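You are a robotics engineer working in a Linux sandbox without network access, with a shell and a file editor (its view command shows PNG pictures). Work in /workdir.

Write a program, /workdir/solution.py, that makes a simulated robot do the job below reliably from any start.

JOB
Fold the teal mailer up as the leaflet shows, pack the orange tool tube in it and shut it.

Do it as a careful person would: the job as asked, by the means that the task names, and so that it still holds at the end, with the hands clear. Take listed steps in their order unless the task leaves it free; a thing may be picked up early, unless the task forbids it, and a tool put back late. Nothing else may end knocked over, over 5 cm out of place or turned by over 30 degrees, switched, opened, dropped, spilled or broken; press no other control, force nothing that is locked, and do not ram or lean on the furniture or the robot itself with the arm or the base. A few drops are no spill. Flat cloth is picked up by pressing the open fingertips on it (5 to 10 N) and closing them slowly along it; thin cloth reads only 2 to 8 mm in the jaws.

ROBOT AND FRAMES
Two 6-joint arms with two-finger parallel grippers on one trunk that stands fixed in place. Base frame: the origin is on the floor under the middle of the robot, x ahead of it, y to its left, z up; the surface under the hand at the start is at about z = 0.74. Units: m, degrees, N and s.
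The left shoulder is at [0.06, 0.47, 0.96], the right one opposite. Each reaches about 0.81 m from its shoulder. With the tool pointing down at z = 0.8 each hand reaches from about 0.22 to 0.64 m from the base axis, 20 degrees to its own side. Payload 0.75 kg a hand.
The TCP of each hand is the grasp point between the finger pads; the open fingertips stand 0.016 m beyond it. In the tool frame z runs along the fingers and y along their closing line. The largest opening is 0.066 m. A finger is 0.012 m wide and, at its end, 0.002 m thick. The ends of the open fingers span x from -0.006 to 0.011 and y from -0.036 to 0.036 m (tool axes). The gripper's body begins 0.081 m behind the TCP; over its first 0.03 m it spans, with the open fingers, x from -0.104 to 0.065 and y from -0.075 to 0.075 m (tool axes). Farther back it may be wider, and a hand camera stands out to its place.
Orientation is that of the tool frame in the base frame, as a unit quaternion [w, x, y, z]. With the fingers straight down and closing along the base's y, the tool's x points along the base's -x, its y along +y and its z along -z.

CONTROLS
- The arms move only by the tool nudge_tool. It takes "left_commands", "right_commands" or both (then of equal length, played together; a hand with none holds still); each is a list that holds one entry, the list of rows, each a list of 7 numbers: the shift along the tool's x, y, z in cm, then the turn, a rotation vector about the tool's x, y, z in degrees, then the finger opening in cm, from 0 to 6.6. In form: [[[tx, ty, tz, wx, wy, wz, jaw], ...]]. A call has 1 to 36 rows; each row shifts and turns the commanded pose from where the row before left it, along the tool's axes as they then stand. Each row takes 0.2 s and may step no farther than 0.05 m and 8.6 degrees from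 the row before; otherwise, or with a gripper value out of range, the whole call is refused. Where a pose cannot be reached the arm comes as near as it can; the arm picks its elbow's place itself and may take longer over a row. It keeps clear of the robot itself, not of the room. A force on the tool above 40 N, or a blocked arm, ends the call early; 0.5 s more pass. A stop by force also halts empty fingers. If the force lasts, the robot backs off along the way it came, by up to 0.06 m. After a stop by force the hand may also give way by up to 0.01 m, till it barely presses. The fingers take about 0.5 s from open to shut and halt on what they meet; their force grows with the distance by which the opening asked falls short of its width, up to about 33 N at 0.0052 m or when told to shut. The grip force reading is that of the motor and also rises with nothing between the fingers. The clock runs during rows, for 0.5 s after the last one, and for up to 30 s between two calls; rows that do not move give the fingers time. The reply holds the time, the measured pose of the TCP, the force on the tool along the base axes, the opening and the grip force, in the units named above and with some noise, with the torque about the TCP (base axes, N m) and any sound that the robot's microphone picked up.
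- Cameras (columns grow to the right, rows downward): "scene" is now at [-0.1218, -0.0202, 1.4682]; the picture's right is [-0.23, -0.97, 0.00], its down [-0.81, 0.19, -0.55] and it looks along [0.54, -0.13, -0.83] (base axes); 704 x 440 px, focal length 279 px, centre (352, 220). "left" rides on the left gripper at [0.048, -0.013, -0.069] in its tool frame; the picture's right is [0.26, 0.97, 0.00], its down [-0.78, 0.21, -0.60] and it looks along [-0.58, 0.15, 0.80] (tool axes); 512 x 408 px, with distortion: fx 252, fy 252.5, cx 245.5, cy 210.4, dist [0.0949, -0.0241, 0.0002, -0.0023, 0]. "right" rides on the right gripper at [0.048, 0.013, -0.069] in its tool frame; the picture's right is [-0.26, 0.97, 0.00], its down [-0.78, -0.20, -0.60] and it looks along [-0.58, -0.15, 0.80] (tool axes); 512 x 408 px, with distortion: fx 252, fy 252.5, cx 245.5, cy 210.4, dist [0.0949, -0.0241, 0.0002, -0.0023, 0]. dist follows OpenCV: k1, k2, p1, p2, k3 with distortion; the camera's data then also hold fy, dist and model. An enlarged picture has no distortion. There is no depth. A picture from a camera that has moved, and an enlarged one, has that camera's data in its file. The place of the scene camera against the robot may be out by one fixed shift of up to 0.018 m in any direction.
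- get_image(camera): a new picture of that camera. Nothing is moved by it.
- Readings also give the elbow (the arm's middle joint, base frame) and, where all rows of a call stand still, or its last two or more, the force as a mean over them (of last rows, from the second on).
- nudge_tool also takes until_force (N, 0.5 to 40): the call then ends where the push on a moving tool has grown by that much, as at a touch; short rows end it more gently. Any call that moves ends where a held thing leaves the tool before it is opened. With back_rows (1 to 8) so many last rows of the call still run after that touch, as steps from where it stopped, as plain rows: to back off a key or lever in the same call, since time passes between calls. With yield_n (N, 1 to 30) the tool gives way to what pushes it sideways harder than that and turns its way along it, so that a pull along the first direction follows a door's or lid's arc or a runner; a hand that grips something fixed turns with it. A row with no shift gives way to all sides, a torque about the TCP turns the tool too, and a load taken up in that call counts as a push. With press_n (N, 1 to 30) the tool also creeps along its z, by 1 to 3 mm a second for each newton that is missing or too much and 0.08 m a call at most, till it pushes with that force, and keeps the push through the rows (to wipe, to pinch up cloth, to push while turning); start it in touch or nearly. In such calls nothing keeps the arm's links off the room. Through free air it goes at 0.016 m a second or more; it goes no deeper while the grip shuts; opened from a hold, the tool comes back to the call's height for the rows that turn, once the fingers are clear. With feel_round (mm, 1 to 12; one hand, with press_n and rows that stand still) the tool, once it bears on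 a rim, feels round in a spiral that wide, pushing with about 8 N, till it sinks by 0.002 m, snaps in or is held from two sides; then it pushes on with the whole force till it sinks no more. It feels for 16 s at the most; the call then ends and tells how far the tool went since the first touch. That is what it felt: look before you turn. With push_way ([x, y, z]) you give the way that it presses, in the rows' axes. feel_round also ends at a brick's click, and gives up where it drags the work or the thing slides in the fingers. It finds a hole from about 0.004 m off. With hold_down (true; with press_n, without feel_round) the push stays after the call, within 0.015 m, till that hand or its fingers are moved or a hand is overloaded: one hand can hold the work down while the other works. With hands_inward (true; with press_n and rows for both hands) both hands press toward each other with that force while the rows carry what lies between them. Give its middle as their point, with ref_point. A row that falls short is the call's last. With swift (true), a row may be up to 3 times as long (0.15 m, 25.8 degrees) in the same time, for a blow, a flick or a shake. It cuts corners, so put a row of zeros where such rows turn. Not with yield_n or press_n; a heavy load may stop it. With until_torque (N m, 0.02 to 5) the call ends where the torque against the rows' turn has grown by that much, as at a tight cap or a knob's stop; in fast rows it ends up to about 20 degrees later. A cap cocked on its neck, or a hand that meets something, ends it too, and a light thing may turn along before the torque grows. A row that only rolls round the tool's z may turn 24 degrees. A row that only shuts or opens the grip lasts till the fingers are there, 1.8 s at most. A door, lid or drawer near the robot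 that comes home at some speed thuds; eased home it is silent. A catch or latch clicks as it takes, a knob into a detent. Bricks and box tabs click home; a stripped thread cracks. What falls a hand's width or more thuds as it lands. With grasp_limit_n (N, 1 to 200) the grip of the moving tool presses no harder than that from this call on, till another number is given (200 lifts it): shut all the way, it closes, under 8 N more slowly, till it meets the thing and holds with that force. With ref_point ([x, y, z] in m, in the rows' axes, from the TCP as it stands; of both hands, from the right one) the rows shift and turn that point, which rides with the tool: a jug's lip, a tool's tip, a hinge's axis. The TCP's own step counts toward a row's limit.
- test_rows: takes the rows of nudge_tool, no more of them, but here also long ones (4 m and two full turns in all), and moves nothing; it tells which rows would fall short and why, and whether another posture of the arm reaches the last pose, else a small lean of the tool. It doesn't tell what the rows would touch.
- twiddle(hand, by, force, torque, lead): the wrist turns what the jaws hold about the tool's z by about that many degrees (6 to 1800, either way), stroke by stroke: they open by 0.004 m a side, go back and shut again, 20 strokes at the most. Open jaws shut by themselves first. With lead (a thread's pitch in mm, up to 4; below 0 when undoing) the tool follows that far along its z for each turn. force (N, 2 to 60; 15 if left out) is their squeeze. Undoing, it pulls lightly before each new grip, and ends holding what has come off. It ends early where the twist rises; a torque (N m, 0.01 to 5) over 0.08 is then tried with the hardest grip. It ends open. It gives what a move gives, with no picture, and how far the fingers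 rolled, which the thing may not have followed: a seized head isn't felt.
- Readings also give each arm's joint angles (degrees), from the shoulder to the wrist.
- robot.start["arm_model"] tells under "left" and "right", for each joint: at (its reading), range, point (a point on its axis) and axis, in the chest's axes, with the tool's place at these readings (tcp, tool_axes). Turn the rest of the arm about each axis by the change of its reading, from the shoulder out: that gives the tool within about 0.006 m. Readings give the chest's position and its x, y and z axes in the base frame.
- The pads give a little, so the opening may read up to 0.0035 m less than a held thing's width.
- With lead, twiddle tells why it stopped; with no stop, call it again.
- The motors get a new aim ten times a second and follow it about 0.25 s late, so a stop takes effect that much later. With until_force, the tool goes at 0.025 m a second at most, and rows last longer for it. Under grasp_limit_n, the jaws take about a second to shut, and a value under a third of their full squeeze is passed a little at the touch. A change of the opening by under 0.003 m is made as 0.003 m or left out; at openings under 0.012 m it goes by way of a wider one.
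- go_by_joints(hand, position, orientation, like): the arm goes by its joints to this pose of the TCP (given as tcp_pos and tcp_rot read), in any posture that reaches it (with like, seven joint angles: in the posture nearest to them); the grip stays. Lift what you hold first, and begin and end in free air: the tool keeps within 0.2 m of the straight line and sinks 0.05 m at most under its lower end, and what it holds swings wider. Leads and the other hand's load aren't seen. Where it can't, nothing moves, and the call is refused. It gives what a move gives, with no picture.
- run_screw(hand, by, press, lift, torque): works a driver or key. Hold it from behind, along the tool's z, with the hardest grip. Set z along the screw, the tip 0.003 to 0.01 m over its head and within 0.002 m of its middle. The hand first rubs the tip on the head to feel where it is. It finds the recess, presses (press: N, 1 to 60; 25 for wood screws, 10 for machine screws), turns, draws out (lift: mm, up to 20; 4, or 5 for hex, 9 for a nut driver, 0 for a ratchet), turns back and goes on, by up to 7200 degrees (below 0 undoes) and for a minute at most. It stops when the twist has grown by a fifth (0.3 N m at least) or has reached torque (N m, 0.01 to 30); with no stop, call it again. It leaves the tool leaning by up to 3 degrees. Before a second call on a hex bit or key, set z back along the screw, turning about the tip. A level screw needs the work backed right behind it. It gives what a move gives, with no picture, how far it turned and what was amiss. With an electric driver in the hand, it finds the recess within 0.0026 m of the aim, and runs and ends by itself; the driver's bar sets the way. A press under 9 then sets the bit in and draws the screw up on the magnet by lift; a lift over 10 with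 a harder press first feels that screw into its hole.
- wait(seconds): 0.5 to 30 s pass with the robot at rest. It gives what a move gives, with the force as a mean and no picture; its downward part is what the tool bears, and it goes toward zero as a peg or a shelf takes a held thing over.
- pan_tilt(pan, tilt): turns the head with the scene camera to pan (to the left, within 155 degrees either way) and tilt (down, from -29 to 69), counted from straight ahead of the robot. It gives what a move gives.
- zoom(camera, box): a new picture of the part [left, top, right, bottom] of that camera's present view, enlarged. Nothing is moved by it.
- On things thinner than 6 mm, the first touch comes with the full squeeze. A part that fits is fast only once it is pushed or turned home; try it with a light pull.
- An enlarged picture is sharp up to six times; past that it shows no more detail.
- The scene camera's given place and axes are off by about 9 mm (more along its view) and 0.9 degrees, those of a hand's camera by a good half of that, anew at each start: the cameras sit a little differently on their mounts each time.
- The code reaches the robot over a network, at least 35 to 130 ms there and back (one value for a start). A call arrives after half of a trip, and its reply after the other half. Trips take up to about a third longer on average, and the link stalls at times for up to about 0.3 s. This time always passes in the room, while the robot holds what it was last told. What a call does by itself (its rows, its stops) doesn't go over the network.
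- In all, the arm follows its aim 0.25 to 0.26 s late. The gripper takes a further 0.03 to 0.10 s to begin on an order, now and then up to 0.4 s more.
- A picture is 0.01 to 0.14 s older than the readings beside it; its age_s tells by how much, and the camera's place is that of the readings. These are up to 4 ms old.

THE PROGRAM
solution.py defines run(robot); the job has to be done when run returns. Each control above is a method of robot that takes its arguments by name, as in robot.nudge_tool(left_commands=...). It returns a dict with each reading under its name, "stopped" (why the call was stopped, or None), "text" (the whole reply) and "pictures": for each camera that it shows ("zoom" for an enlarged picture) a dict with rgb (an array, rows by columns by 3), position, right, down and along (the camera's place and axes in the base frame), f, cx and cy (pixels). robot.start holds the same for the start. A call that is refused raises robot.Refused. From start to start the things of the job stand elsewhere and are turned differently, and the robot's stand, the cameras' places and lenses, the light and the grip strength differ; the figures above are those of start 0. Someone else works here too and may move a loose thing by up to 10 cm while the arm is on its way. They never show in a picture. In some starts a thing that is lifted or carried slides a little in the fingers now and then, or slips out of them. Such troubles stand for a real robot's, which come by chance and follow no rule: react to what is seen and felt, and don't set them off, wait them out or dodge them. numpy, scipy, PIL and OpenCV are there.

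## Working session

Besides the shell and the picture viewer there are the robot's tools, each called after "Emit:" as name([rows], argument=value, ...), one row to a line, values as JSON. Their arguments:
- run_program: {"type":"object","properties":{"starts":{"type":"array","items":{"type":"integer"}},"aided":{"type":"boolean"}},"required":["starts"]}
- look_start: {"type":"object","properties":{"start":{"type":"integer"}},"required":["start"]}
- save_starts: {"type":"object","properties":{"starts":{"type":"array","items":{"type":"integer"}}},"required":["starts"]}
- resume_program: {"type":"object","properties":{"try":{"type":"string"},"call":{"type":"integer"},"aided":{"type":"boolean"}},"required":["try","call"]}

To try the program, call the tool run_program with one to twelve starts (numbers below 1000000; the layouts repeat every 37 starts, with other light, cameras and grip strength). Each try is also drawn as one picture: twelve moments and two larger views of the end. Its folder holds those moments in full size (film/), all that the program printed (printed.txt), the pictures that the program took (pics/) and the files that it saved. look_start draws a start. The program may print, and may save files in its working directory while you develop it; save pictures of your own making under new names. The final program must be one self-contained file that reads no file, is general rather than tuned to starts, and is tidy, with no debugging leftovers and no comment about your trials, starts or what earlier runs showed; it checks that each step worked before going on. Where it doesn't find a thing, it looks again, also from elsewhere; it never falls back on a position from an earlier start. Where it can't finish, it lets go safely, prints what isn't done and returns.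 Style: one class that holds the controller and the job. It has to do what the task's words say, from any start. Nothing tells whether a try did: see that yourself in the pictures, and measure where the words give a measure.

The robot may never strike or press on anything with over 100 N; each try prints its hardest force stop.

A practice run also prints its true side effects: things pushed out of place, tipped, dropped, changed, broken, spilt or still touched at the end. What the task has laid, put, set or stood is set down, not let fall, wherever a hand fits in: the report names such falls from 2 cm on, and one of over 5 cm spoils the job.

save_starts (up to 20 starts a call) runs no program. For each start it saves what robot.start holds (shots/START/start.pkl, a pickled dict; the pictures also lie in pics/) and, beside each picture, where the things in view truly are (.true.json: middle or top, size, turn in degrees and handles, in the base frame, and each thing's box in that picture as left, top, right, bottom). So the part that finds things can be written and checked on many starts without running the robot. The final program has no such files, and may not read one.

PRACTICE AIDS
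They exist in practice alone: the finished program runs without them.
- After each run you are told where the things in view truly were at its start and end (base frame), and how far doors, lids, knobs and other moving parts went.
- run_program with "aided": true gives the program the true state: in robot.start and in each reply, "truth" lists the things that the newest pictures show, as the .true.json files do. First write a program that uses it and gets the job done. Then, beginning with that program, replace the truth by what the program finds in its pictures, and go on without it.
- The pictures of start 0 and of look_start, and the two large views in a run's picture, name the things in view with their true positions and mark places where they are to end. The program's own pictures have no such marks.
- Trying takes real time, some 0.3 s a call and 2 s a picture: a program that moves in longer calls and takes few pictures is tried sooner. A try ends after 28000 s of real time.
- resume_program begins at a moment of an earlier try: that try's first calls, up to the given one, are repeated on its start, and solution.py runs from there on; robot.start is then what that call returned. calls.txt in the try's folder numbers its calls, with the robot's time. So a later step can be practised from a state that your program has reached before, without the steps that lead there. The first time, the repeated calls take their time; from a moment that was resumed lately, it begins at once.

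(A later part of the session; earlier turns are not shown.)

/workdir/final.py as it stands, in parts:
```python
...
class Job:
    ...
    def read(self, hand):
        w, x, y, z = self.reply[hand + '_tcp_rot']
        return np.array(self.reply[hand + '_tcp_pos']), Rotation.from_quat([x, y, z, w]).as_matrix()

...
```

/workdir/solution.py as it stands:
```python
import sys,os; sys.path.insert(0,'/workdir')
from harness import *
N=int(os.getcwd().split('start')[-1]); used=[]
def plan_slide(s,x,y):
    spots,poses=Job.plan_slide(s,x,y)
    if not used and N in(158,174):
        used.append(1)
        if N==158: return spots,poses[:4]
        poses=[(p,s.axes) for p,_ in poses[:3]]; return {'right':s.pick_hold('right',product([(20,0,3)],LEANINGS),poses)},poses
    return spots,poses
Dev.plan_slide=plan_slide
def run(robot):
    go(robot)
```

```bash
cd /workdir && cp final.py solution.py && python3 -c "import ast;ast.parse(open('solution.py').read())" && python3 -m pyflakes solution.py 2>&1 | head
```

```text
python3.13: No module named pyflakes
```

Emit:
run_program(starts=[32,33,34,35,36,57,58,59,60,61])

```text
start 32: the program ran to its end; ended at 1092 s after 632 calls; force stops 0; side effects: none; picture: runs/093_start32/film.png
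truly, at the start (base frame, m): teal mailer middle [0.3, -0.06, 0.742], turned -94.0 degrees; orange tool tube middle [0.483, 0.021, 0.756], turned -170.0 degrees; teal mailer inside top [0.304, -0.06, 0.743], turned -94.0 degrees; teal mailer left wall top middle [0.312, 0.09, 0.742], turned to -0.0 degrees (shut 90.0, open 0.0); teal mailer left inner wall middle [0.314, 0.119, 0.742], turned to -0.0 degrees (shut 90.0, open 0.0); teal mailer left outer wall middle [0.31, 0.06, 0.742], turned to 0.0 degrees (shut 90.0, open 0.0); teal mailer left back ear middle [0.391, 0.048, 0.742], turned to 0.0 degrees (shut 90.0, open 0.0); teal mailer left front ear middle [0.228, 0.061, 0.742], turned to 0.0 degrees (shut 90.0, open 0.0); teal mailer left lid wing middle [0.473, 0.029, 0.741], turned to -0.0 degrees (shut 90.0, open 0.0); teal mailer right inner wall middle [0.287, -0.238, 0.742], turned to -0.0 degrees (shut 90.0, open 0.0); teal mailer right back ear middle [0.373, -0.18, 0.742], turned to -0.0 degrees (shut 90.0, open 0.0); teal mailer right wall top middle [0.289, -0.209, 0.742], turned to -0.0 degrees (shut 90.0, open 0.0); teal mailer right outer wall middle [0.291, -0.179, 0.742], turned to -0.0 degrees (shut 90.0, open 0.0); teal mailer back wall middle [0.383, -0.066, 0.741], turned to -0.0 degrees (shut 90.0, open 0.0); teal mailer right lid wing middle [0.458, -0.173, 0.741], turned to 0.0 degrees (shut 90.0, open 0.0); teal mailer front wall middle [0.218, -0.053, 0.742], turned to -0.0 degrees (shut 90.0, open 0.0)
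truly, at the end (base frame, m): teal mailer middle [0.397, -0.01, 0.741], turned -87.0 degrees; teal mailer inside top [0.401, -0.009, 0.743], turned -87.0 degrees; leaflet middle [0.682, -0.212, 0.873], turned -87.0 degrees; pin block middle [0.378, 0.485, 0.752], turned -90.0 degrees; teal mailer right wall top middle [0.402, -0.1, 0.794], turned to 93.4 degrees (shut 90.0, open 0.0); teal mailer left wall top middle [0.392, 0.08, 0.795], turned to 89.9 degrees (shut 90.0, open 0.0); teal mailer right back ear middle [0.433, -0.098, 0.766], turned to 89.5 degrees (shut 90.0, open 0.0); teal mailer left back ear middle [0.424, 0.082, 0.766], turned to 89.5 degrees (shut 90.0, open 0.0); teal mailer right outer wall middle [0.402, -0.103, 0.768], turned to 89.5 degrees (shut 90.0, open 0.0); teal mailer left outer wall middle [0.392, 0.084, 0.768], turned to 89.5 degrees (shut 90.0, open 0.0); teal mailer right lid wing middle [0.401, -0.089, 0.773], turned to 98.1 degrees (shut 90.0, open 0.0); teal mailer right inner wall middle [0.401, -0.096, 0.768], turned to 85.8 degrees (shut 90.0, open 0.0); teal mailer left inner wall middle [0.393, 0.077, 0.768], turned to 89.3 degrees (shut 90.0, open 0.0); teal mailer left lid wing middle [0.393, 0.07, 0.773], turned to 98.0 degrees (shut 90.0, open 0.0); teal mailer right front ear middle [0.37, -0.101, 0.767], turned to 89.5 degrees (shut 90.0, open 0.0); teal mailer left front ear middle [0.36, 0.079, 0.767], turned to 89.5 degrees (shut 90.0, open 0.0)
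truly, parts that move: teal mailer left wall top turns from 90 (shut) to 0 (open) degrees: -0 at the start, -0.3 to 98.2 on the way, 89.9 at the end; teal mailer left inner wall turns from 90 (shut) to 0 (open) degrees: -0 at the start, -1.2 to 111.7 on the way, 89.3 at the end; teal mailer left outer wall turns from 90 (shut) to 0 (open) degrees: 0 at the start, -0.1 to 90.6 on the way, 89.5 at the end; teal mailer left back ear turns from 90 (shut) to 0 (open) degrees: 0 at the start, -29.8 to 172 on the way, 89.5 at the end; teal mailer left front ear turns from 90 (shut) to 0 (open) degrees: 0 at the start, -41.8 to 172 on the way, 89.5 at the end; teal mailer left lid wing turns from 90 (shut) to 0 (open) degrees: -0 at the start, -2.8 to 172 on the way, 98 at the end; teal mailer right inner wall turns from 90 (shut) to 0 (open) degrees: -0 at the start, -1.1 to 110.8 on the way, 85.8 at the end; teal mailer right back ear turns from 90 (shut) to 0 (open) degrees: -0 at the start, -29.6 to 172 on the way, 89.5 at the end
While trying to raise the front wall: the left front ear did not come up
While trying to raise the front wall: the mailer is not to be seen
While trying to fold the left side: the left flap did not come up
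While trying to fold the left side: the left flap did not come up
While trying to fold the left side: the left flap did not come up
The mailer is folded, packed and shut.

start 33: the program ran to its end; ended at 1090 s after 633 calls; force stops 0; side effects: none; picture: runs/093_start33/film.png
truly, at the start (base frame, m): teal mailer middle [0.371, 0.027, 0.742], turned -92.0 degrees; orange tool tube middle [0.539, 0.129, 0.756], turned 140.0 degrees; teal mailer inside top [0.375, 0.027, 0.743], turned -92.0 degrees; teal mailer left inner wall middle [0.376, 0.206, 0.742], turned to -0.0 degrees (shut 90.0, open 0.0); teal mailer left wall top middle [0.375, 0.177, 0.742], turned to -0.0 degrees (shut 90.0, open 0.0); teal mailer left back ear middle [0.456, 0.139, 0.742], turned to 0.0 degrees (shut 90.0, open 0.0); teal mailer left outer wall middle [0.375, 0.147, 0.742], turned to 0.0 degrees (shut 90.0, open 0.0); teal mailer left lid wing middle [0.54, 0.123, 0.741], turned to -0.0 degrees (shut 90.0, open 0.0); teal mailer left front ear middle [0.293, 0.144, 0.741], turned to -0.0 degrees (shut 90.0, open 0.0); teal mailer right outer wall middle [0.367, -0.093, 0.742], turned to -0.0 degrees (shut 90.0, open 0.0); teal mailer right wall top middle [0.366, -0.123, 0.742], turned to -0.0 degrees (shut 90.0, open 0.0); teal mailer right inner wall middle [0.365, -0.152, 0.742], turned to -0.0 degrees (shut 90.0, open 0.0); teal mailer right front ear middle [0.286, -0.085, 0.742], turned to -0.0 degrees (shut 90.0, open 0.0); teal mailer back wall middle [0.454, 0.025, 0.741], turned to -0.0 degrees (shut 90.0, open 0.0); teal mailer right back ear middle [0.449, -0.09, 0.741], turned to 0.0 degrees (shut 90.0, open 0.0); teal mailer front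 wall middle [0.288, 0.03, 0.742], turned to -0.0 degrees (shut 90.0, open 0.0)
truly, at the end (base frame, m): teal mailer middle [0.398, 0.018, 0.741], turned -97.0 degrees; teal mailer inside top [0.402, 0.018, 0.743], turned -97.0 degrees; teal mailer left wall top middle [0.409, 0.108, 0.794], turned to 92.1 degrees (shut 90.0, open 0.0); teal mailer left outer wall middle [0.409, 0.111, 0.768], turned to 89.5 degrees (shut 90.0, open 0.0); teal mailer left back ear middle [0.44, 0.104, 0.766], turned to 89.5 degrees (shut 90.0, open 0.0); teal mailer left inner wall middle [0.409, 0.104, 0.768], turned to 87.1 degrees (shut 90.0, open 0.0); teal mailer left lid wing middle [0.408, 0.097, 0.773], turned to 97.5 degrees (shut 90.0, open 0.0); teal mailer left front ear middle [0.377, 0.112, 0.767], turned to 89.5 degrees (shut 90.0, open 0.0); teal mailer right wall top middle [0.387, -0.071, 0.794], turned to 91.7 degrees (shut 90.0, open 0.0); leaflet middle [0.739, -0.132, 0.873], turned -94.0 degrees; yellow hose plug middle [0.424, -0.439, 0.747], turned 0.0 degrees; pin block middle [0.428, 0.585, 0.752], turned -90.0 degrees; teal mailer right outer wall middle [0.387, -0.074, 0.768], turned to 89.5 degrees (shut 90.0, open 0.0); teal mailer right lid wing middle [0.389, -0.061, 0.773], turned to 97.5 degrees (shut 90.0, open 0.0); teal mailer lid middle [0.399, 0.018, 0.792], turned to 91.5 degrees (shut 90.0, open 0.0); teal mailer right inner wall middle [0.388, -0.067, 0.768], turned to 87.5 degrees (shut 90.0, open 0.0)
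truly, parts that move: teal mailer left inner wall turns from 90 (shut) to 0 (open) degrees: -0 at the start, -0.4 to 110.1 on the way, 87.1 at the end; teal mailer left wall top turns from 90 (shut) to 0 (open) degrees: -0 at the start, -0.3 to 98.1 on the way, 92.1 at the end; teal mailer left back ear turns from 90 (shut) to 0 (open) degrees: 0 at the start, -30.5 to 172 on the way, 89.5 at the end; teal mailer left outer wall turns from 90 (shut) to 0 (open) degrees: 0 at the start, -0.1 to 90.6 on the way, 89.5 at the end; teal mailer left lid wing turns from 90 (shut) to 0 (open) degrees: -0 at the start, -3 to 172 on the way, 97.5 at the end; teal mailer left front ear turns from 90 (shut) to 0 (open) degrees: -0 at the start, -46.5 to 172 on the way, 89.5 at the end; teal mailer right outer wall turns from 90 (shut) to 0 (open) degrees: -0 at the start, -0.1 to 90.5 on the way, 89.5 at the end; teal mailer right wall top turns from 90 (shut) to 0 (open) degrees: -0 at the start, -0.3 to 98.9 on the way, 91.7 at the end
While trying to shut the lid: the tuck flap has missed the box
The mailer is folded, packed and shut.

start 34: the program ran to its end; ended at 993 s after 564 calls; force stops 0; side effects: none; picture: runs/093_start34/film.png
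truly, at the start (base frame, m): teal mailer middle [0.331, -0.02, 0.742], turned -93.0 degrees; orange tool tube middle [0.533, 0.143, 0.753], turned 171.0 degrees; teal mailer inside top [0.335, -0.02, 0.743], turned -93.0 degrees; teal mailer right outer wall middle [0.326, -0.14, 0.742], turned to 0.0 degrees (shut 90.0, open 0.0); teal mailer right back ear middle [0.408, -0.138, 0.742], turned to -0.0 degrees (shut 90.0, open 0.0); teal mailer right wall top middle [0.324, -0.17, 0.742], turned to -0.0 degrees (shut 90.0, open 0.0); teal mailer back wall middle [0.414, -0.024, 0.742], turned to -0.0 degrees (shut 90.0, open 0.0); teal mailer right inner wall middle [0.323, -0.199, 0.742], turned to 0.0 degrees (shut 90.0, open 0.0); teal mailer right front ear middle [0.244, -0.131, 0.742], turned to -0.0 degrees (shut 90.0, open 0.0); teal mailer front wall middle [0.248, -0.016, 0.742], turned to -0.0 degrees (shut 90.0, open 0.0); teal mailer left wall top middle [0.338, 0.13, 0.742], turned to -0.0 degrees (shut 90.0, open 0.0); teal mailer left inner wall middle [0.339, 0.159, 0.742], turned to 0.0 degrees (shut 90.0, open 0.0); teal mailer left outer wall middle [0.337, 0.1, 0.742], turned to 0.0 degrees (shut 90.0, open 0.0); teal mailer right lid wing middle [0.492, -0.129, 0.741], turned to 0.0 degrees (shut 90.0, open 0.0); teal mailer left front ear middle [0.255, 0.098, 0.742], turned to -0.0 degrees (shut 90.0, open 0.0); teal mailer left back ear middle [0.418, 0.091, 0.742], turned to -0.0 degrees (shut 90.0, open 0.0)
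truly, at the end (base frame, m): teal mailer middle [0.398, 0.002, 0.741], turned -87.0 degrees; teal mailer inside top [0.402, 0.002, 0.743], turned -87.0 degrees; teal mailer right wall top middle [0.403, -0.089, 0.794], turned to 93.4 degrees (shut 90.0, open 0.0); teal mailer left wall top middle [0.393, 0.092, 0.794], turned to 93.0 degrees (shut 90.0, open 0.0); teal mailer left back ear middle [0.424, 0.093, 0.766], turned to 89.5 degrees (shut 90.0, open 0.0); teal mailer right back ear middle [0.434, -0.087, 0.766], turned to 89.5 degrees (shut 90.0, open 0.0); teal mailer left outer wall middle [0.393, 0.095, 0.768], turned to 89.5 degrees (shut 90.0, open 0.0); teal mailer right outer wall middle [0.403, -0.092, 0.768], turned to 89.5 degrees (shut 90.0, open 0.0); teal mailer right lid wing middle [0.403, -0.078, 0.773], turned to 98.3 degrees (shut 90.0, open 0.0); teal mailer right inner wall middle [0.403, -0.085, 0.768], turned to 85.8 degrees (shut 90.0, open 0.0); teal mailer left inner wall middle [0.393, 0.088, 0.768], turned to 86.2 degrees (shut 90.0, open 0.0); teal mailer left lid wing middle [0.394, 0.081, 0.773], turned to 98.1 degrees (shut 90.0, open 0.0); teal mailer right front ear middle [0.371, -0.09, 0.767], turned to 89.5 degrees (shut 90.0, open 0.0); leaflet middle [0.706, -0.114, 0.873], turned -87.0 degrees; teal mailer left front ear middle [0.361, 0.09, 0.767], turned to 89.5 degrees (shut 90.0, open 0.0); yellow hose plug middle [0.374, -0.389, 0.747], turned 0.0 degrees
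truly, parts that move: teal mailer right outer wall turns from 90 (shut) to 0 (open) degrees: 0 at the start, -0.1 to 90.5 on the way, 89.5 at the end; teal mailer right back ear turns from 90 (shut) to 0 (open) degrees: -0 at the start, -29.3 to 172 on the way, 89.5 at the end; teal mailer right wall top turns from 90 (shut) to 0 (open) degrees: -0 at the start, -0.3 to 99.3 on the way, 93.4 at the end; teal mailer back wall turns from 90 (shut) to 0 (open) degrees: -0 at the start, -0 to 148.5 on the way, 90.9 at the end; teal mailer right inner wall turns from 90 (shut) to 0 (open) degrees: 0 at the start, 0 to 108.1 on the way, 85.8 at the end; teal mailer right front ear turns from 90 (shut) to 0 (open) degrees: -0 at the start, -44.2 to 172 on the way, 89.5 at the end; teal mailer front wall turns from 90 (shut) to 0 (open) degrees: -0 at the start, -0 to 152.3 on the way, 89.4 at the end; teal mailer left wall top turns from 90 (shut) to 0 (open) degrees: -0 at the start, -0.3 to 98.4 on the way, 93 at the end
While trying to pack the tube: the tube may have been moved
The mailer is folded, packed and shut.

start 35: the program ran to its end; ended at 1018 s after 589 calls; force stops 0; side effects: none; picture: runs/093_start35/film.png
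truly, at the start (base frame, m): teal mailer middle [0.304, -0.09, 0.741], turned -89.0 degrees; orange tool tube middle [0.468, 0.05, 0.755], turned -171.0 degrees; teal mailer inside top [0.308, -0.09, 0.743], turned -89.0 degrees; teal mailer left inner wall middle [0.301, 0.089, 0.742], turned to -0.0 degrees (shut 90.0, open 0.0); teal mailer left wall top middle [0.302, 0.06, 0.742], turned to -0.0 degrees (shut 90.0, open 0.0); teal mailer left outer wall middle [0.302, 0.03, 0.741], turned to 0.0 degrees (shut 90.0, open 0.0); teal mailer left back ear middle [0.384, 0.026, 0.741], turned to -0.0 degrees (shut 90.0, open 0.0); teal mailer right back ear middle [0.387, -0.203, 0.741], turned to 0.0 degrees (shut 90.0, open 0.0); teal mailer right inner wall middle [0.306, -0.269, 0.742], turned to -0.0 degrees (shut 90.0, open 0.0); teal mailer right wall top middle [0.306, -0.24, 0.742], turned to -0.0 degrees (shut 90.0, open 0.0); teal mailer right outer wall middle [0.305, -0.21, 0.742], turned to 0.0 degrees (shut 90.0, open 0.0); teal mailer left front ear middle [0.22, 0.024, 0.741], turned to -0.0 degrees (shut 90.0, open 0.0); teal mailer right lid wing middle [0.471, -0.189, 0.741], turned to 0.0 degrees (shut 90.0, open 0.0); teal mailer left lid wing middle [0.468, 0.014, 0.741], turned to -0.0 degrees (shut 90.0, open 0.0); teal mailer right front ear middle [0.224, -0.206, 0.741], turned to -0.0 degrees (shut 90.0, open 0.0); teal mailer back wall middle [0.387, -0.089, 0.741], turned to -0.0 degrees (shut 90.0, open 0.0)
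truly, at the end (base frame, m): teal mailer middle [0.393, -0.006, 0.741], turned -87.0 degrees; orange tool tube middle [0.387, -0.007, 0.756], turned -87.0 degrees; teal mailer inside top [0.397, -0.006, 0.743], turned -87.0 degrees; pin block middle [0.428, 0.485, 0.752], turned -90.0 degrees; teal mailer left wall top middle [0.389, 0.084, 0.794], turned to 92.2 degrees (shut 90.0, open 0.0); teal mailer right wall top middle [0.397, -0.096, 0.794], turned to 93.0 degrees (shut 90.0, open 0.0); teal mailer left back ear middle [0.42, 0.085, 0.766], turned to 89.5 degrees (shut 90.0, open 0.0); teal mailer left outer wall middle [0.389, 0.087, 0.768], turned to 89.5 degrees (shut 90.0, open 0.0); teal mailer left inner wall middle [0.389, 0.08, 0.768], turned to 87.0 degrees (shut 90.0, open 0.0); teal mailer left lid wing middle [0.389, 0.073, 0.773], turned to 98.1 degrees (shut 90.0, open 0.0); teal mailer right outer wall middle [0.397, -0.1, 0.768], turned to 89.5 degrees (shut 90.0, open 0.0); teal mailer right lid wing middle [0.396, -0.086, 0.773], turned to 97.7 degrees (shut 90.0, open 0.0); teal mailer right inner wall middle [0.396, -0.093, 0.768], turned to 86.3 degrees (shut 90.0, open 0.0); teal mailer left front ear middle [0.357, 0.082, 0.767], turned to 89.5 degrees (shut 90.0, open 0.0); leaflet middle [0.732, -0.15, 0.873], turned -80.0 degrees; teal mailer right front ear middle [0.365, -0.098, 0.767], turned to 89.5 degrees (shut 90.0, open 0.0)
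truly, parts that move: teal mailer left inner wall turns from 90 (shut) to 0 (open) degrees: -0 at the start, -0.1 to 111.1 on the way, 87 at the end; teal mailer left wall top turns from 90 (shut) to 0 (open) degrees: -0 at the start, -0.4 to 98.6 on the way, 92.2 at the end; teal mailer left outer wall turns from 90 (shut) to 0 (open) degrees: 0 at the start, -0.1 to 90.6 on the way, 89.5 at the end; teal mailer left back ear turns from 90 (shut) to 0 (open) degrees: -0 at the start, -34.8 to 172 on the way, 89.5 at the end; teal mailer right back ear turns from 90 (shut) to 0 (open) degrees: 0 at the start, -34.9 to 172 on the way, 89.5 at the end; teal mailer right inner wall turns from 90 (shut) to 0 (open) degrees: -0 at the start, -0.2 to 112.5 on the way, 86.3 at the end; teal mailer right wall top turns from 90 (shut) to 0 (open) degrees: -0 at the start, -0.3 to 99.4 on the way, 93 at the end; teal mailer right outer wall turns from 90 (shut) to 0 (open) degrees: 0 at the start, -0.1 to 90.5 on the way, 89.5 at the end
While trying to raise the front wall: the left front ear did not come up
The mailer is folded, packed and shut.

start 36: the program ran to its end; ended at 990 s after 550 calls; force stops 0; side effects: none; picture: runs/093_start36/film.png
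truly, at the start (base frame, m): teal mailer middle [0.358, 0.041, 0.741], turned -101.0 degrees; orange tool tube middle [0.657, 0.144, 0.753], turned -155.0 degrees; teal mailer inside top [0.362, 0.04, 0.743], turned -101.0 degrees; teal mailer right outer wall middle [0.335, -0.077, 0.741], turned to -0.0 degrees (shut 90.0, open 0.0); teal mailer right wall top middle [0.329, -0.106, 0.741], turned to 0.0 degrees (shut 90.0, open 0.0); teal mailer right inner wall middle [0.323, -0.135, 0.741], turned to 0.0 degrees (shut 90.0, open 0.0); teal mailer right back ear middle [0.416, -0.088, 0.741], turned to 0.0 degrees (shut 90.0, open 0.0); teal mailer right front ear middle [0.256, -0.055, 0.741], turned to -0.0 degrees (shut 90.0, open 0.0); teal mailer back wall middle [0.44, 0.024, 0.741], turned to -0.0 degrees (shut 90.0, open 0.0); teal mailer front wall middle [0.277, 0.057, 0.741], turned to 0.0 degrees (shut 90.0, open 0.0); teal mailer right lid wing middle [0.501, -0.091, 0.741], turned to 0.0 degrees (shut 90.0, open 0.0); teal mailer lid middle [0.52, 0.008, 0.741], turned to -0.0 degrees (shut 90.0, open 0.0); drilled hub middle [0.439, 0.688, 0.754], turned -110.0 degrees; teal mailer left outer wall middle [0.382, 0.158, 0.741], turned to -0.0 degrees (shut 90.0, open 0.0); teal mailer left back ear middle [0.461, 0.137, 0.741], turned to 0.0 degrees (shut 90.0, open 0.0); teal mailer left front ear middle [0.301, 0.169, 0.741], turned to -0.0 degrees (shut 90.0, open 0.0)
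truly, at the end (base frame, m): teal mailer middle [0.394, 0.023, 0.741], turned -86.0 degrees; orange tool tube middle [0.389, 0.02, 0.756], turned -86.0 degrees; teal mailer inside top [0.398, 0.023, 0.743], turned -86.0 degrees; teal mailer left wall top middle [0.388, 0.113, 0.794], turned to 92.7 degrees (shut 90.0, open 0.0); teal mailer left back ear middle [0.42, 0.115, 0.766], turned to 89.5 degrees (shut 90.0, open 0.0); teal mailer left outer wall middle [0.388, 0.116, 0.768], turned to 89.5 degrees (shut 90.0, open 0.0); teal mailer left inner wall middle [0.388, 0.109, 0.768], turned to 86.5 degrees (shut 90.0, open 0.0); teal mailer left lid wing middle [0.389, 0.102, 0.773], turned to 98.1 degrees (shut 90.0, open 0.0); teal mailer left front ear middle [0.356, 0.11, 0.767], turned to 89.5 degrees (shut 90.0, open 0.0); teal mailer right wall top middle [0.4, -0.067, 0.794], turned to 93.0 degrees (shut 90.0, open 0.0); yellow hose plug middle [0.474, -0.439, 0.747], turned 0.0 degrees; red hose plug middle [0.384, -0.419, 0.747], turned 0.0 degrees; blue hose plug middle [0.429, -0.444, 0.747], turned 0.0 degrees; teal mailer right outer wall middle [0.4, -0.071, 0.768], turned to 89.5 degrees (shut 90.0, open 0.0); teal mailer lid middle [0.395, 0.023, 0.792], turned to 91.4 degrees (shut 90.0, open 0.0); teal mailer right inner wall middle [0.4, -0.064, 0.768], turned to 86.2 degrees (shut 90.0, open 0.0)
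truly, parts that move: teal mailer right outer wall turns from 90 (shut) to 0 (open) degrees: -0 at the start, -0.1 to 90.5 on the way, 89.5 at the end; teal mailer right wall top turns from 90 (shut) to 0 (open) degrees: 0 at the start, -0.3 to 99.2 on the way, 93 at the end; teal mailer right inner wall turns from 90 (shut) to 0 (open) degrees: 0 at the start, -0.1 to 113.8 on the way, 86.2 at the end; teal mailer right back ear turns from 90 (shut) to 0 (open) degrees: 0 at the start, -35.8 to 172 on the way, 89.5 at the end; teal mailer right front ear turns from 90 (shut) to 0 (open) degrees: -0 at the start, -52.6 to 172 on the way, 89.5 at the end; teal mailer back wall turns from 90 (shut) to 0 (open) degrees: -0 at the start, -0 to 150.1 on the way, 90.9 at the end; teal mailer front wall turns from 90 (shut) to 0 (open) degrees: 0 at the start, 0 to 154.9 on the way, 89.4 at the end; teal mailer right lid wing turns from 90 (shut) to 0 (open) degrees: 0 at the start, -2 to 172 on the way, 98.2 at the end
The mailer is folded, packed and shut.

start 57: the program ran to its end; ended at 1138 s after 623 calls; force stops 0; side effects: none; picture: runs/093_start57/film.png
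truly, at the start (base frame, m): teal mailer middle [0.337, -0.145, 0.741], turned -68.0 degrees; orange tool tube middle [0.509, 0.063, 0.753], turned 171.0 degrees; teal mailer inside top [0.341, -0.143, 0.743], turned -68.0 degrees; teal mailer left back ear middle [0.369, -0.008, 0.741], turned to 0.0 degrees (shut 90.0, open 0.0); teal mailer left inner wall middle [0.269, 0.021, 0.741], turned to 0.0 degrees (shut 90.0, open 0.0); teal mailer left wall top middle [0.28, -0.006, 0.741], turned to 0.0 degrees (shut 90.0, open 0.0); teal mailer left outer wall middle [0.291, -0.034, 0.741], turned to -0.0 degrees (shut 90.0, open 0.0); teal mailer left lid wing middle [0.451, 0.012, 0.741], turned to 0.0 degrees (shut 90.0, open 0.0); teal mailer right inner wall middle [0.405, -0.31, 0.741], turned to 0.0 degrees (shut 90.0, open 0.0); teal mailer right wall top middle [0.394, -0.283, 0.741], turned to 0.0 degrees (shut 90.0, open 0.0); teal mailer back wall middle [0.414, -0.113, 0.741], turned to -0.0 degrees (shut 90.0, open 0.0); teal mailer right outer wall middle [0.383, -0.256, 0.741], turned to -0.0 degrees (shut 90.0, open 0.0); teal mailer left front ear middle [0.218, -0.07, 0.741], turned to -0.0 degrees (shut 90.0, open 0.0); teal mailer lid middle [0.489, -0.082, 0.741], turned to -0.0 degrees (shut 90.0, open 0.0); teal mailer right back ear middle [0.456, -0.22, 0.741], turned to 0.0 degrees (shut 90.0, open 0.0); teal mailer right front ear middle [0.305, -0.282, 0.741], turned to -0.0 degrees (shut 90.0, open 0.0)
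truly, at the end (base frame, m): teal mailer middle [0.393, 0.001, 0.741], turned -86.0 degrees; teal mailer inside top [0.397, 0.001, 0.743], turned -86.0 degrees; teal mailer right wall top middle [0.399, -0.089, 0.794], turned to 93.2 degrees (shut 90.0, open 0.0); teal mailer left wall top middle [0.387, 0.091, 0.794], turned to 92.3 degrees (shut 90.0, open 0.0); pin block middle [0.428, 0.535, 0.752], turned -90.0 degrees; leaflet middle [0.734, -0.22, 0.873], turned -86.0 degrees; teal mailer left back ear middle [0.419, 0.093, 0.766], turned to 89.5 degrees (shut 90.0, open 0.0); teal mailer right outer wall middle [0.399, -0.093, 0.768], turned to 89.5 degrees (shut 90.0, open 0.0); teal mailer left outer wall middle [0.387, 0.094, 0.768], turned to 89.5 degrees (shut 90.0, open 0.0); teal mailer right lid wing middle [0.398, -0.078, 0.773], turned to 98.4 degrees (shut 90.0, open 0.0); teal mailer right inner wall middle [0.398, -0.086, 0.768], turned to 86.0 degrees (shut 90.0, open 0.0); teal mailer left inner wall middle [0.388, 0.087, 0.768], turned to 86.9 degrees (shut 90.0, open 0.0); teal mailer left lid wing middle [0.388, 0.08, 0.773], turned to 98.1 degrees (shut 90.0, open 0.0); teal mailer right front ear middle [0.367, -0.091, 0.767], turned to 89.5 degrees (shut 90.0, open 0.0); teal mailer left front ear middle [0.355, 0.089, 0.767], turned to 89.5 degrees (shut 90.0, open 0.0); teal mailer lid middle [0.394, 0.001, 0.792], turned to 91.4 degrees (shut 90.0, open 0.0)
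truly, parts that move: teal mailer left back ear turns from 90 (shut) to 0 (open) degrees: 0 at the start, -36.6 to 172 on the way, 89.5 at the end; teal mailer left inner wall turns from 90 (shut) to 0 (open) degrees: 0 at the start, 0 to 111.5 on the way, 86.9 at the end; teal mailer left wall top turns from 90 (shut) to 0 (open) degrees: 0 at the start, -0.3 to 98.6 on the way, 92.3 at the end; teal mailer left outer wall turns from 90 (shut) to 0 (open) degrees: -0 at the start, -0.1 to 90.6 on the way, 89.5 at the end; teal mailer left lid wing turns from 90 (shut) to 0 (open) degrees: 0 at the start, -4.6 to 172 on the way, 98.1 at the end; teal mailer right inner wall turns from 90 (shut) to 0 (open) degrees: 0 at the start, 0 to 115.6 on the way, 86 at the end; teal mailer right wall top turns from 90 (shut) to 0 (open) degrees: 0 at the start, -0.3 to 99.4 on the way, 93.2 at the end; teal mailer back wall turns from 90 (shut) to 0 (open) degrees: -0 at the start, -0 to 150.2 on the way, 90.9 at the end
While trying to raise the front wall: the front wall has slipped from the jaws
While trying to pack the tube: the tube may have been moved
The mailer is folded, packed and shut.

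start 58: the program ran to its end; ended at 1038 s after 559 calls; force stops 0; side effects: none; picture: runs/093_start58/film.png
truly, at the start (base frame, m): teal mailer middle [0.329, 0.025, 0.741], turned -99.0 degrees; orange tool tube middle [0.523, 0.242, 0.753], turned -6.0 degrees; teal mailer inside top [0.333, 0.025, 0.743], turned -99.0 degrees; teal mailer left inner wall middle [0.356, 0.203, 0.741], turned to 0.0 degrees (shut 90.0, open 0.0); teal mailer left wall top middle [0.351, 0.174, 0.741], turned to 0.0 degrees (shut 90.0, open 0.0); teal mailer right outer wall middle [0.311, -0.093, 0.741], turned to -0.0 degrees (shut 90.0, open 0.0); teal mailer right front ear middle [0.231, -0.076, 0.741], turned to -0.0 degrees (shut 90.0, open 0.0); teal mailer right wall top middle [0.307, -0.123, 0.741], turned to 0.0 degrees (shut 90.0, open 0.0); teal mailer left outer wall middle [0.347, 0.144, 0.741], turned to -0.0 degrees (shut 90.0, open 0.0); teal mailer right inner wall middle [0.303, -0.152, 0.741], turned to 0.0 degrees (shut 90.0, open 0.0); teal mailer left back ear middle [0.427, 0.127, 0.741], turned to 0.0 degrees (shut 90.0, open 0.0); teal mailer front wall middle [0.247, 0.038, 0.741], turned to 0.0 degrees (shut 90.0, open 0.0); teal mailer right back ear middle [0.393, -0.1, 0.741], turned to 0.0 degrees (shut 90.0, open 0.0); teal mailer left front ear middle [0.265, 0.151, 0.741], turned to -0.0 degrees (shut 90.0, open 0.0); teal mailer back wall middle [0.411, 0.013, 0.741], turned to -0.0 degrees (shut 90.0, open 0.0); teal mailer left lid wing middle [0.508, 0.101, 0.741], turned to 0.0 degrees (shut 90.0, open 0.0)
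truly, at the end (base frame, m): teal mailer middle [0.399, 0.044, 0.741], turned -91.0 degrees; teal mailer inside top [0.403, 0.044, 0.743], turned -91.0 degrees; teal mailer left wall top middle [0.4, 0.134, 0.795], turned to 89.8 degrees (shut 90.0, open 0.0); yellow hose plug middle [0.474, -0.339, 0.747], turned 0.0 degrees; teal mailer left back ear middle [0.431, 0.134, 0.766], turned to 89.5 degrees (shut 90.0, open 0.0); teal mailer left outer wall middle [0.4, 0.137, 0.768], turned to 89.5 degrees (shut 90.0, open 0.0); blue hose plug middle [0.429, -0.344, 0.747], turned 0.0 degrees; teal mailer left inner wall middle [0.4, 0.13, 0.769], turned to 89.4 degrees (shut 90.0, open 0.0); teal mailer left lid wing middle [0.4, 0.123, 0.773], turned to 98.4 degrees (shut 90.0, open 0.0); red hose plug middle [0.384, -0.319, 0.747], turned 0.0 degrees; teal mailer left front ear middle [0.368, 0.134, 0.767], turned to 89.5 degrees (shut 90.0, open 0.0); teal mailer lid middle [0.4, 0.044, 0.792], turned to 91.4 degrees (shut 90.0, open 0.0); teal mailer right wall top middle [0.398, -0.046, 0.794], turned to 94.3 degrees (shut 90.0, open 0.0); teal mailer back wall middle [0.455, 0.043, 0.768], turned to 90.9 degrees (shut 90.0, open 0.0); green hose plug middle [0.339, -0.449, 0.747], turned 0.0 degrees; teal mailer right outer wall middle [0.398, -0.05, 0.768], turned to 89.5 degrees (shut 90.0, open 0.0)
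truly, parts that move: teal mailer left inner wall turns from 90 (shut) to 0 (open) degrees: 0 at the start, -0.8 to 111.8 on the way, 89.4 at the end; teal mailer left wall top turns from 90 (shut) to 0 (open) degrees: 0 at the start, -0.4 to 98.2 on the way, 89.8 at the end; teal mailer right outer wall turns from 90 (shut) to 0 (open) degrees: -0 at the start, -0.1 to 90.5 on the way, 89.5 at the end; teal mailer right front ear turns from 90 (shut) to 0 (open) degrees: -0 at the start, -61.4 to 172 on the way, 89.5 at the end; teal mailer right wall top turns from 90 (shut) to 0 (open) degrees: 0 at the start, -0.3 to 99.1 on the way, 94.3 at the end; teal mailer left outer wall turns from 90 (shut) to 0 (open) degrees: -0 at the start, -0.1 to 90.6 on the way, 89.5 at the end; teal mailer right inner wall turns from 90 (shut) to 0 (open) degrees: 0 at the start, -0.1 to 109.6 on the way, 84.9 at the end; teal mailer left back ear turns from 90 (shut) to 0 (open) degrees: 0 at the start, -32.4 to 172 on the way, 89.5 at the end
The mailer is folded, packed and shut.

start 59: the program ran to its end; ended at 1031 s after 566 calls; force stops 0; side effects: none; picture: runs/093_start59/film.png
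truly, at the start (base frame, m): teal mailer middle [0.307, 0.081, 0.741], turned -98.0 degrees; orange tool tube middle [0.518, 0.226, 0.753], turned -155.0 degrees; teal mailer inside top [0.311, 0.08, 0.743], turned -98.0 degrees; teal mailer right back ear middle [0.372, -0.045, 0.741], turned to 0.0 degrees (shut 90.0, open 0.0); teal mailer right outer wall middle [0.29, -0.038, 0.741], turned to -0.0 degrees (shut 90.0, open 0.0); teal mailer right wall top middle [0.286, -0.068, 0.741], turned to 0.0 degrees (shut 90.0, open 0.0); teal mailer right inner wall middle [0.282, -0.097, 0.741], turned to 0.0 degrees (shut 90.0, open 0.0); teal mailer right lid wing middle [0.457, -0.043, 0.741], turned to 0.0 degrees (shut 90.0, open 0.0); teal mailer back wall middle [0.39, 0.069, 0.741], turned to -0.0 degrees (shut 90.0, open 0.0); teal mailer right front ear middle [0.21, -0.021, 0.741], turned to -0.0 degrees (shut 90.0, open 0.0); teal mailer lid middle [0.47, 0.057, 0.741], turned to -0.0 degrees (shut 90.0, open 0.0); teal mailer front wall middle [0.226, 0.093, 0.741], turned to 0.0 degrees (shut 90.0, open 0.0); teal mailer left inner wall middle [0.333, 0.258, 0.741], turned to 0.0 degrees (shut 90.0, open 0.0); teal mailer tuck flap middle [0.547, 0.046, 0.741], turned to -0.0 degrees (shut 90.0, open 0.0); teal mailer left wall top middle [0.329, 0.229, 0.741], turned to 0.0 degrees (shut 90.0, open 0.0); teal mailer left back ear middle [0.405, 0.182, 0.741], turned to 0.0 degrees (shut 90.0, open 0.0)
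truly, at the end (base frame, m): teal mailer middle [0.392, 0.035, 0.741], turned -87.0 degrees; teal mailer inside top [0.396, 0.035, 0.743], turned -87.0 degrees; teal mailer left wall top middle [0.387, 0.125, 0.794], turned to 92.7 degrees (shut 90.0, open 0.0); teal mailer left back ear middle [0.419, 0.126, 0.766], turned to 89.5 degrees (shut 90.0, open 0.0); teal mailer left outer wall middle [0.387, 0.128, 0.768], turned to 89.5 degrees (shut 90.0, open 0.0); yellow hose plug middle [0.424, -0.339, 0.747], turned 0.0 degrees; teal mailer left inner wall middle [0.388, 0.121, 0.768], turned to 86.5 degrees (shut 90.0, open 0.0); teal mailer left lid wing middle [0.388, 0.114, 0.773], turned to 98.3 degrees (shut 90.0, open 0.0); teal mailer left front ear middle [0.355, 0.123, 0.767], turned to 89.5 degrees (shut 90.0, open 0.0); blue hose plug middle [0.379, -0.344, 0.747], turned 0.0 degrees; red hose plug middle [0.334, -0.319, 0.747], turned 0.0 degrees; teal mailer lid middle [0.392, 0.035, 0.792], turned to 91.3 degrees (shut 90.0, open 0.0); teal mailer right wall top middle [0.396, -0.055, 0.794], turned to 91.2 degrees (shut 90.0, open 0.0); teal mailer back wall middle [0.448, 0.038, 0.768], turned to 91.0 degrees (shut 90.0, open 0.0); teal mailer right outer wall middle [0.396, -0.058, 0.768], turned to 89.5 degrees (shut 90.0, open 0.0); teal mailer right inner wall middle [0.396, -0.051, 0.768], turned to 88.0 degrees (shut 90.0, open 0.0)
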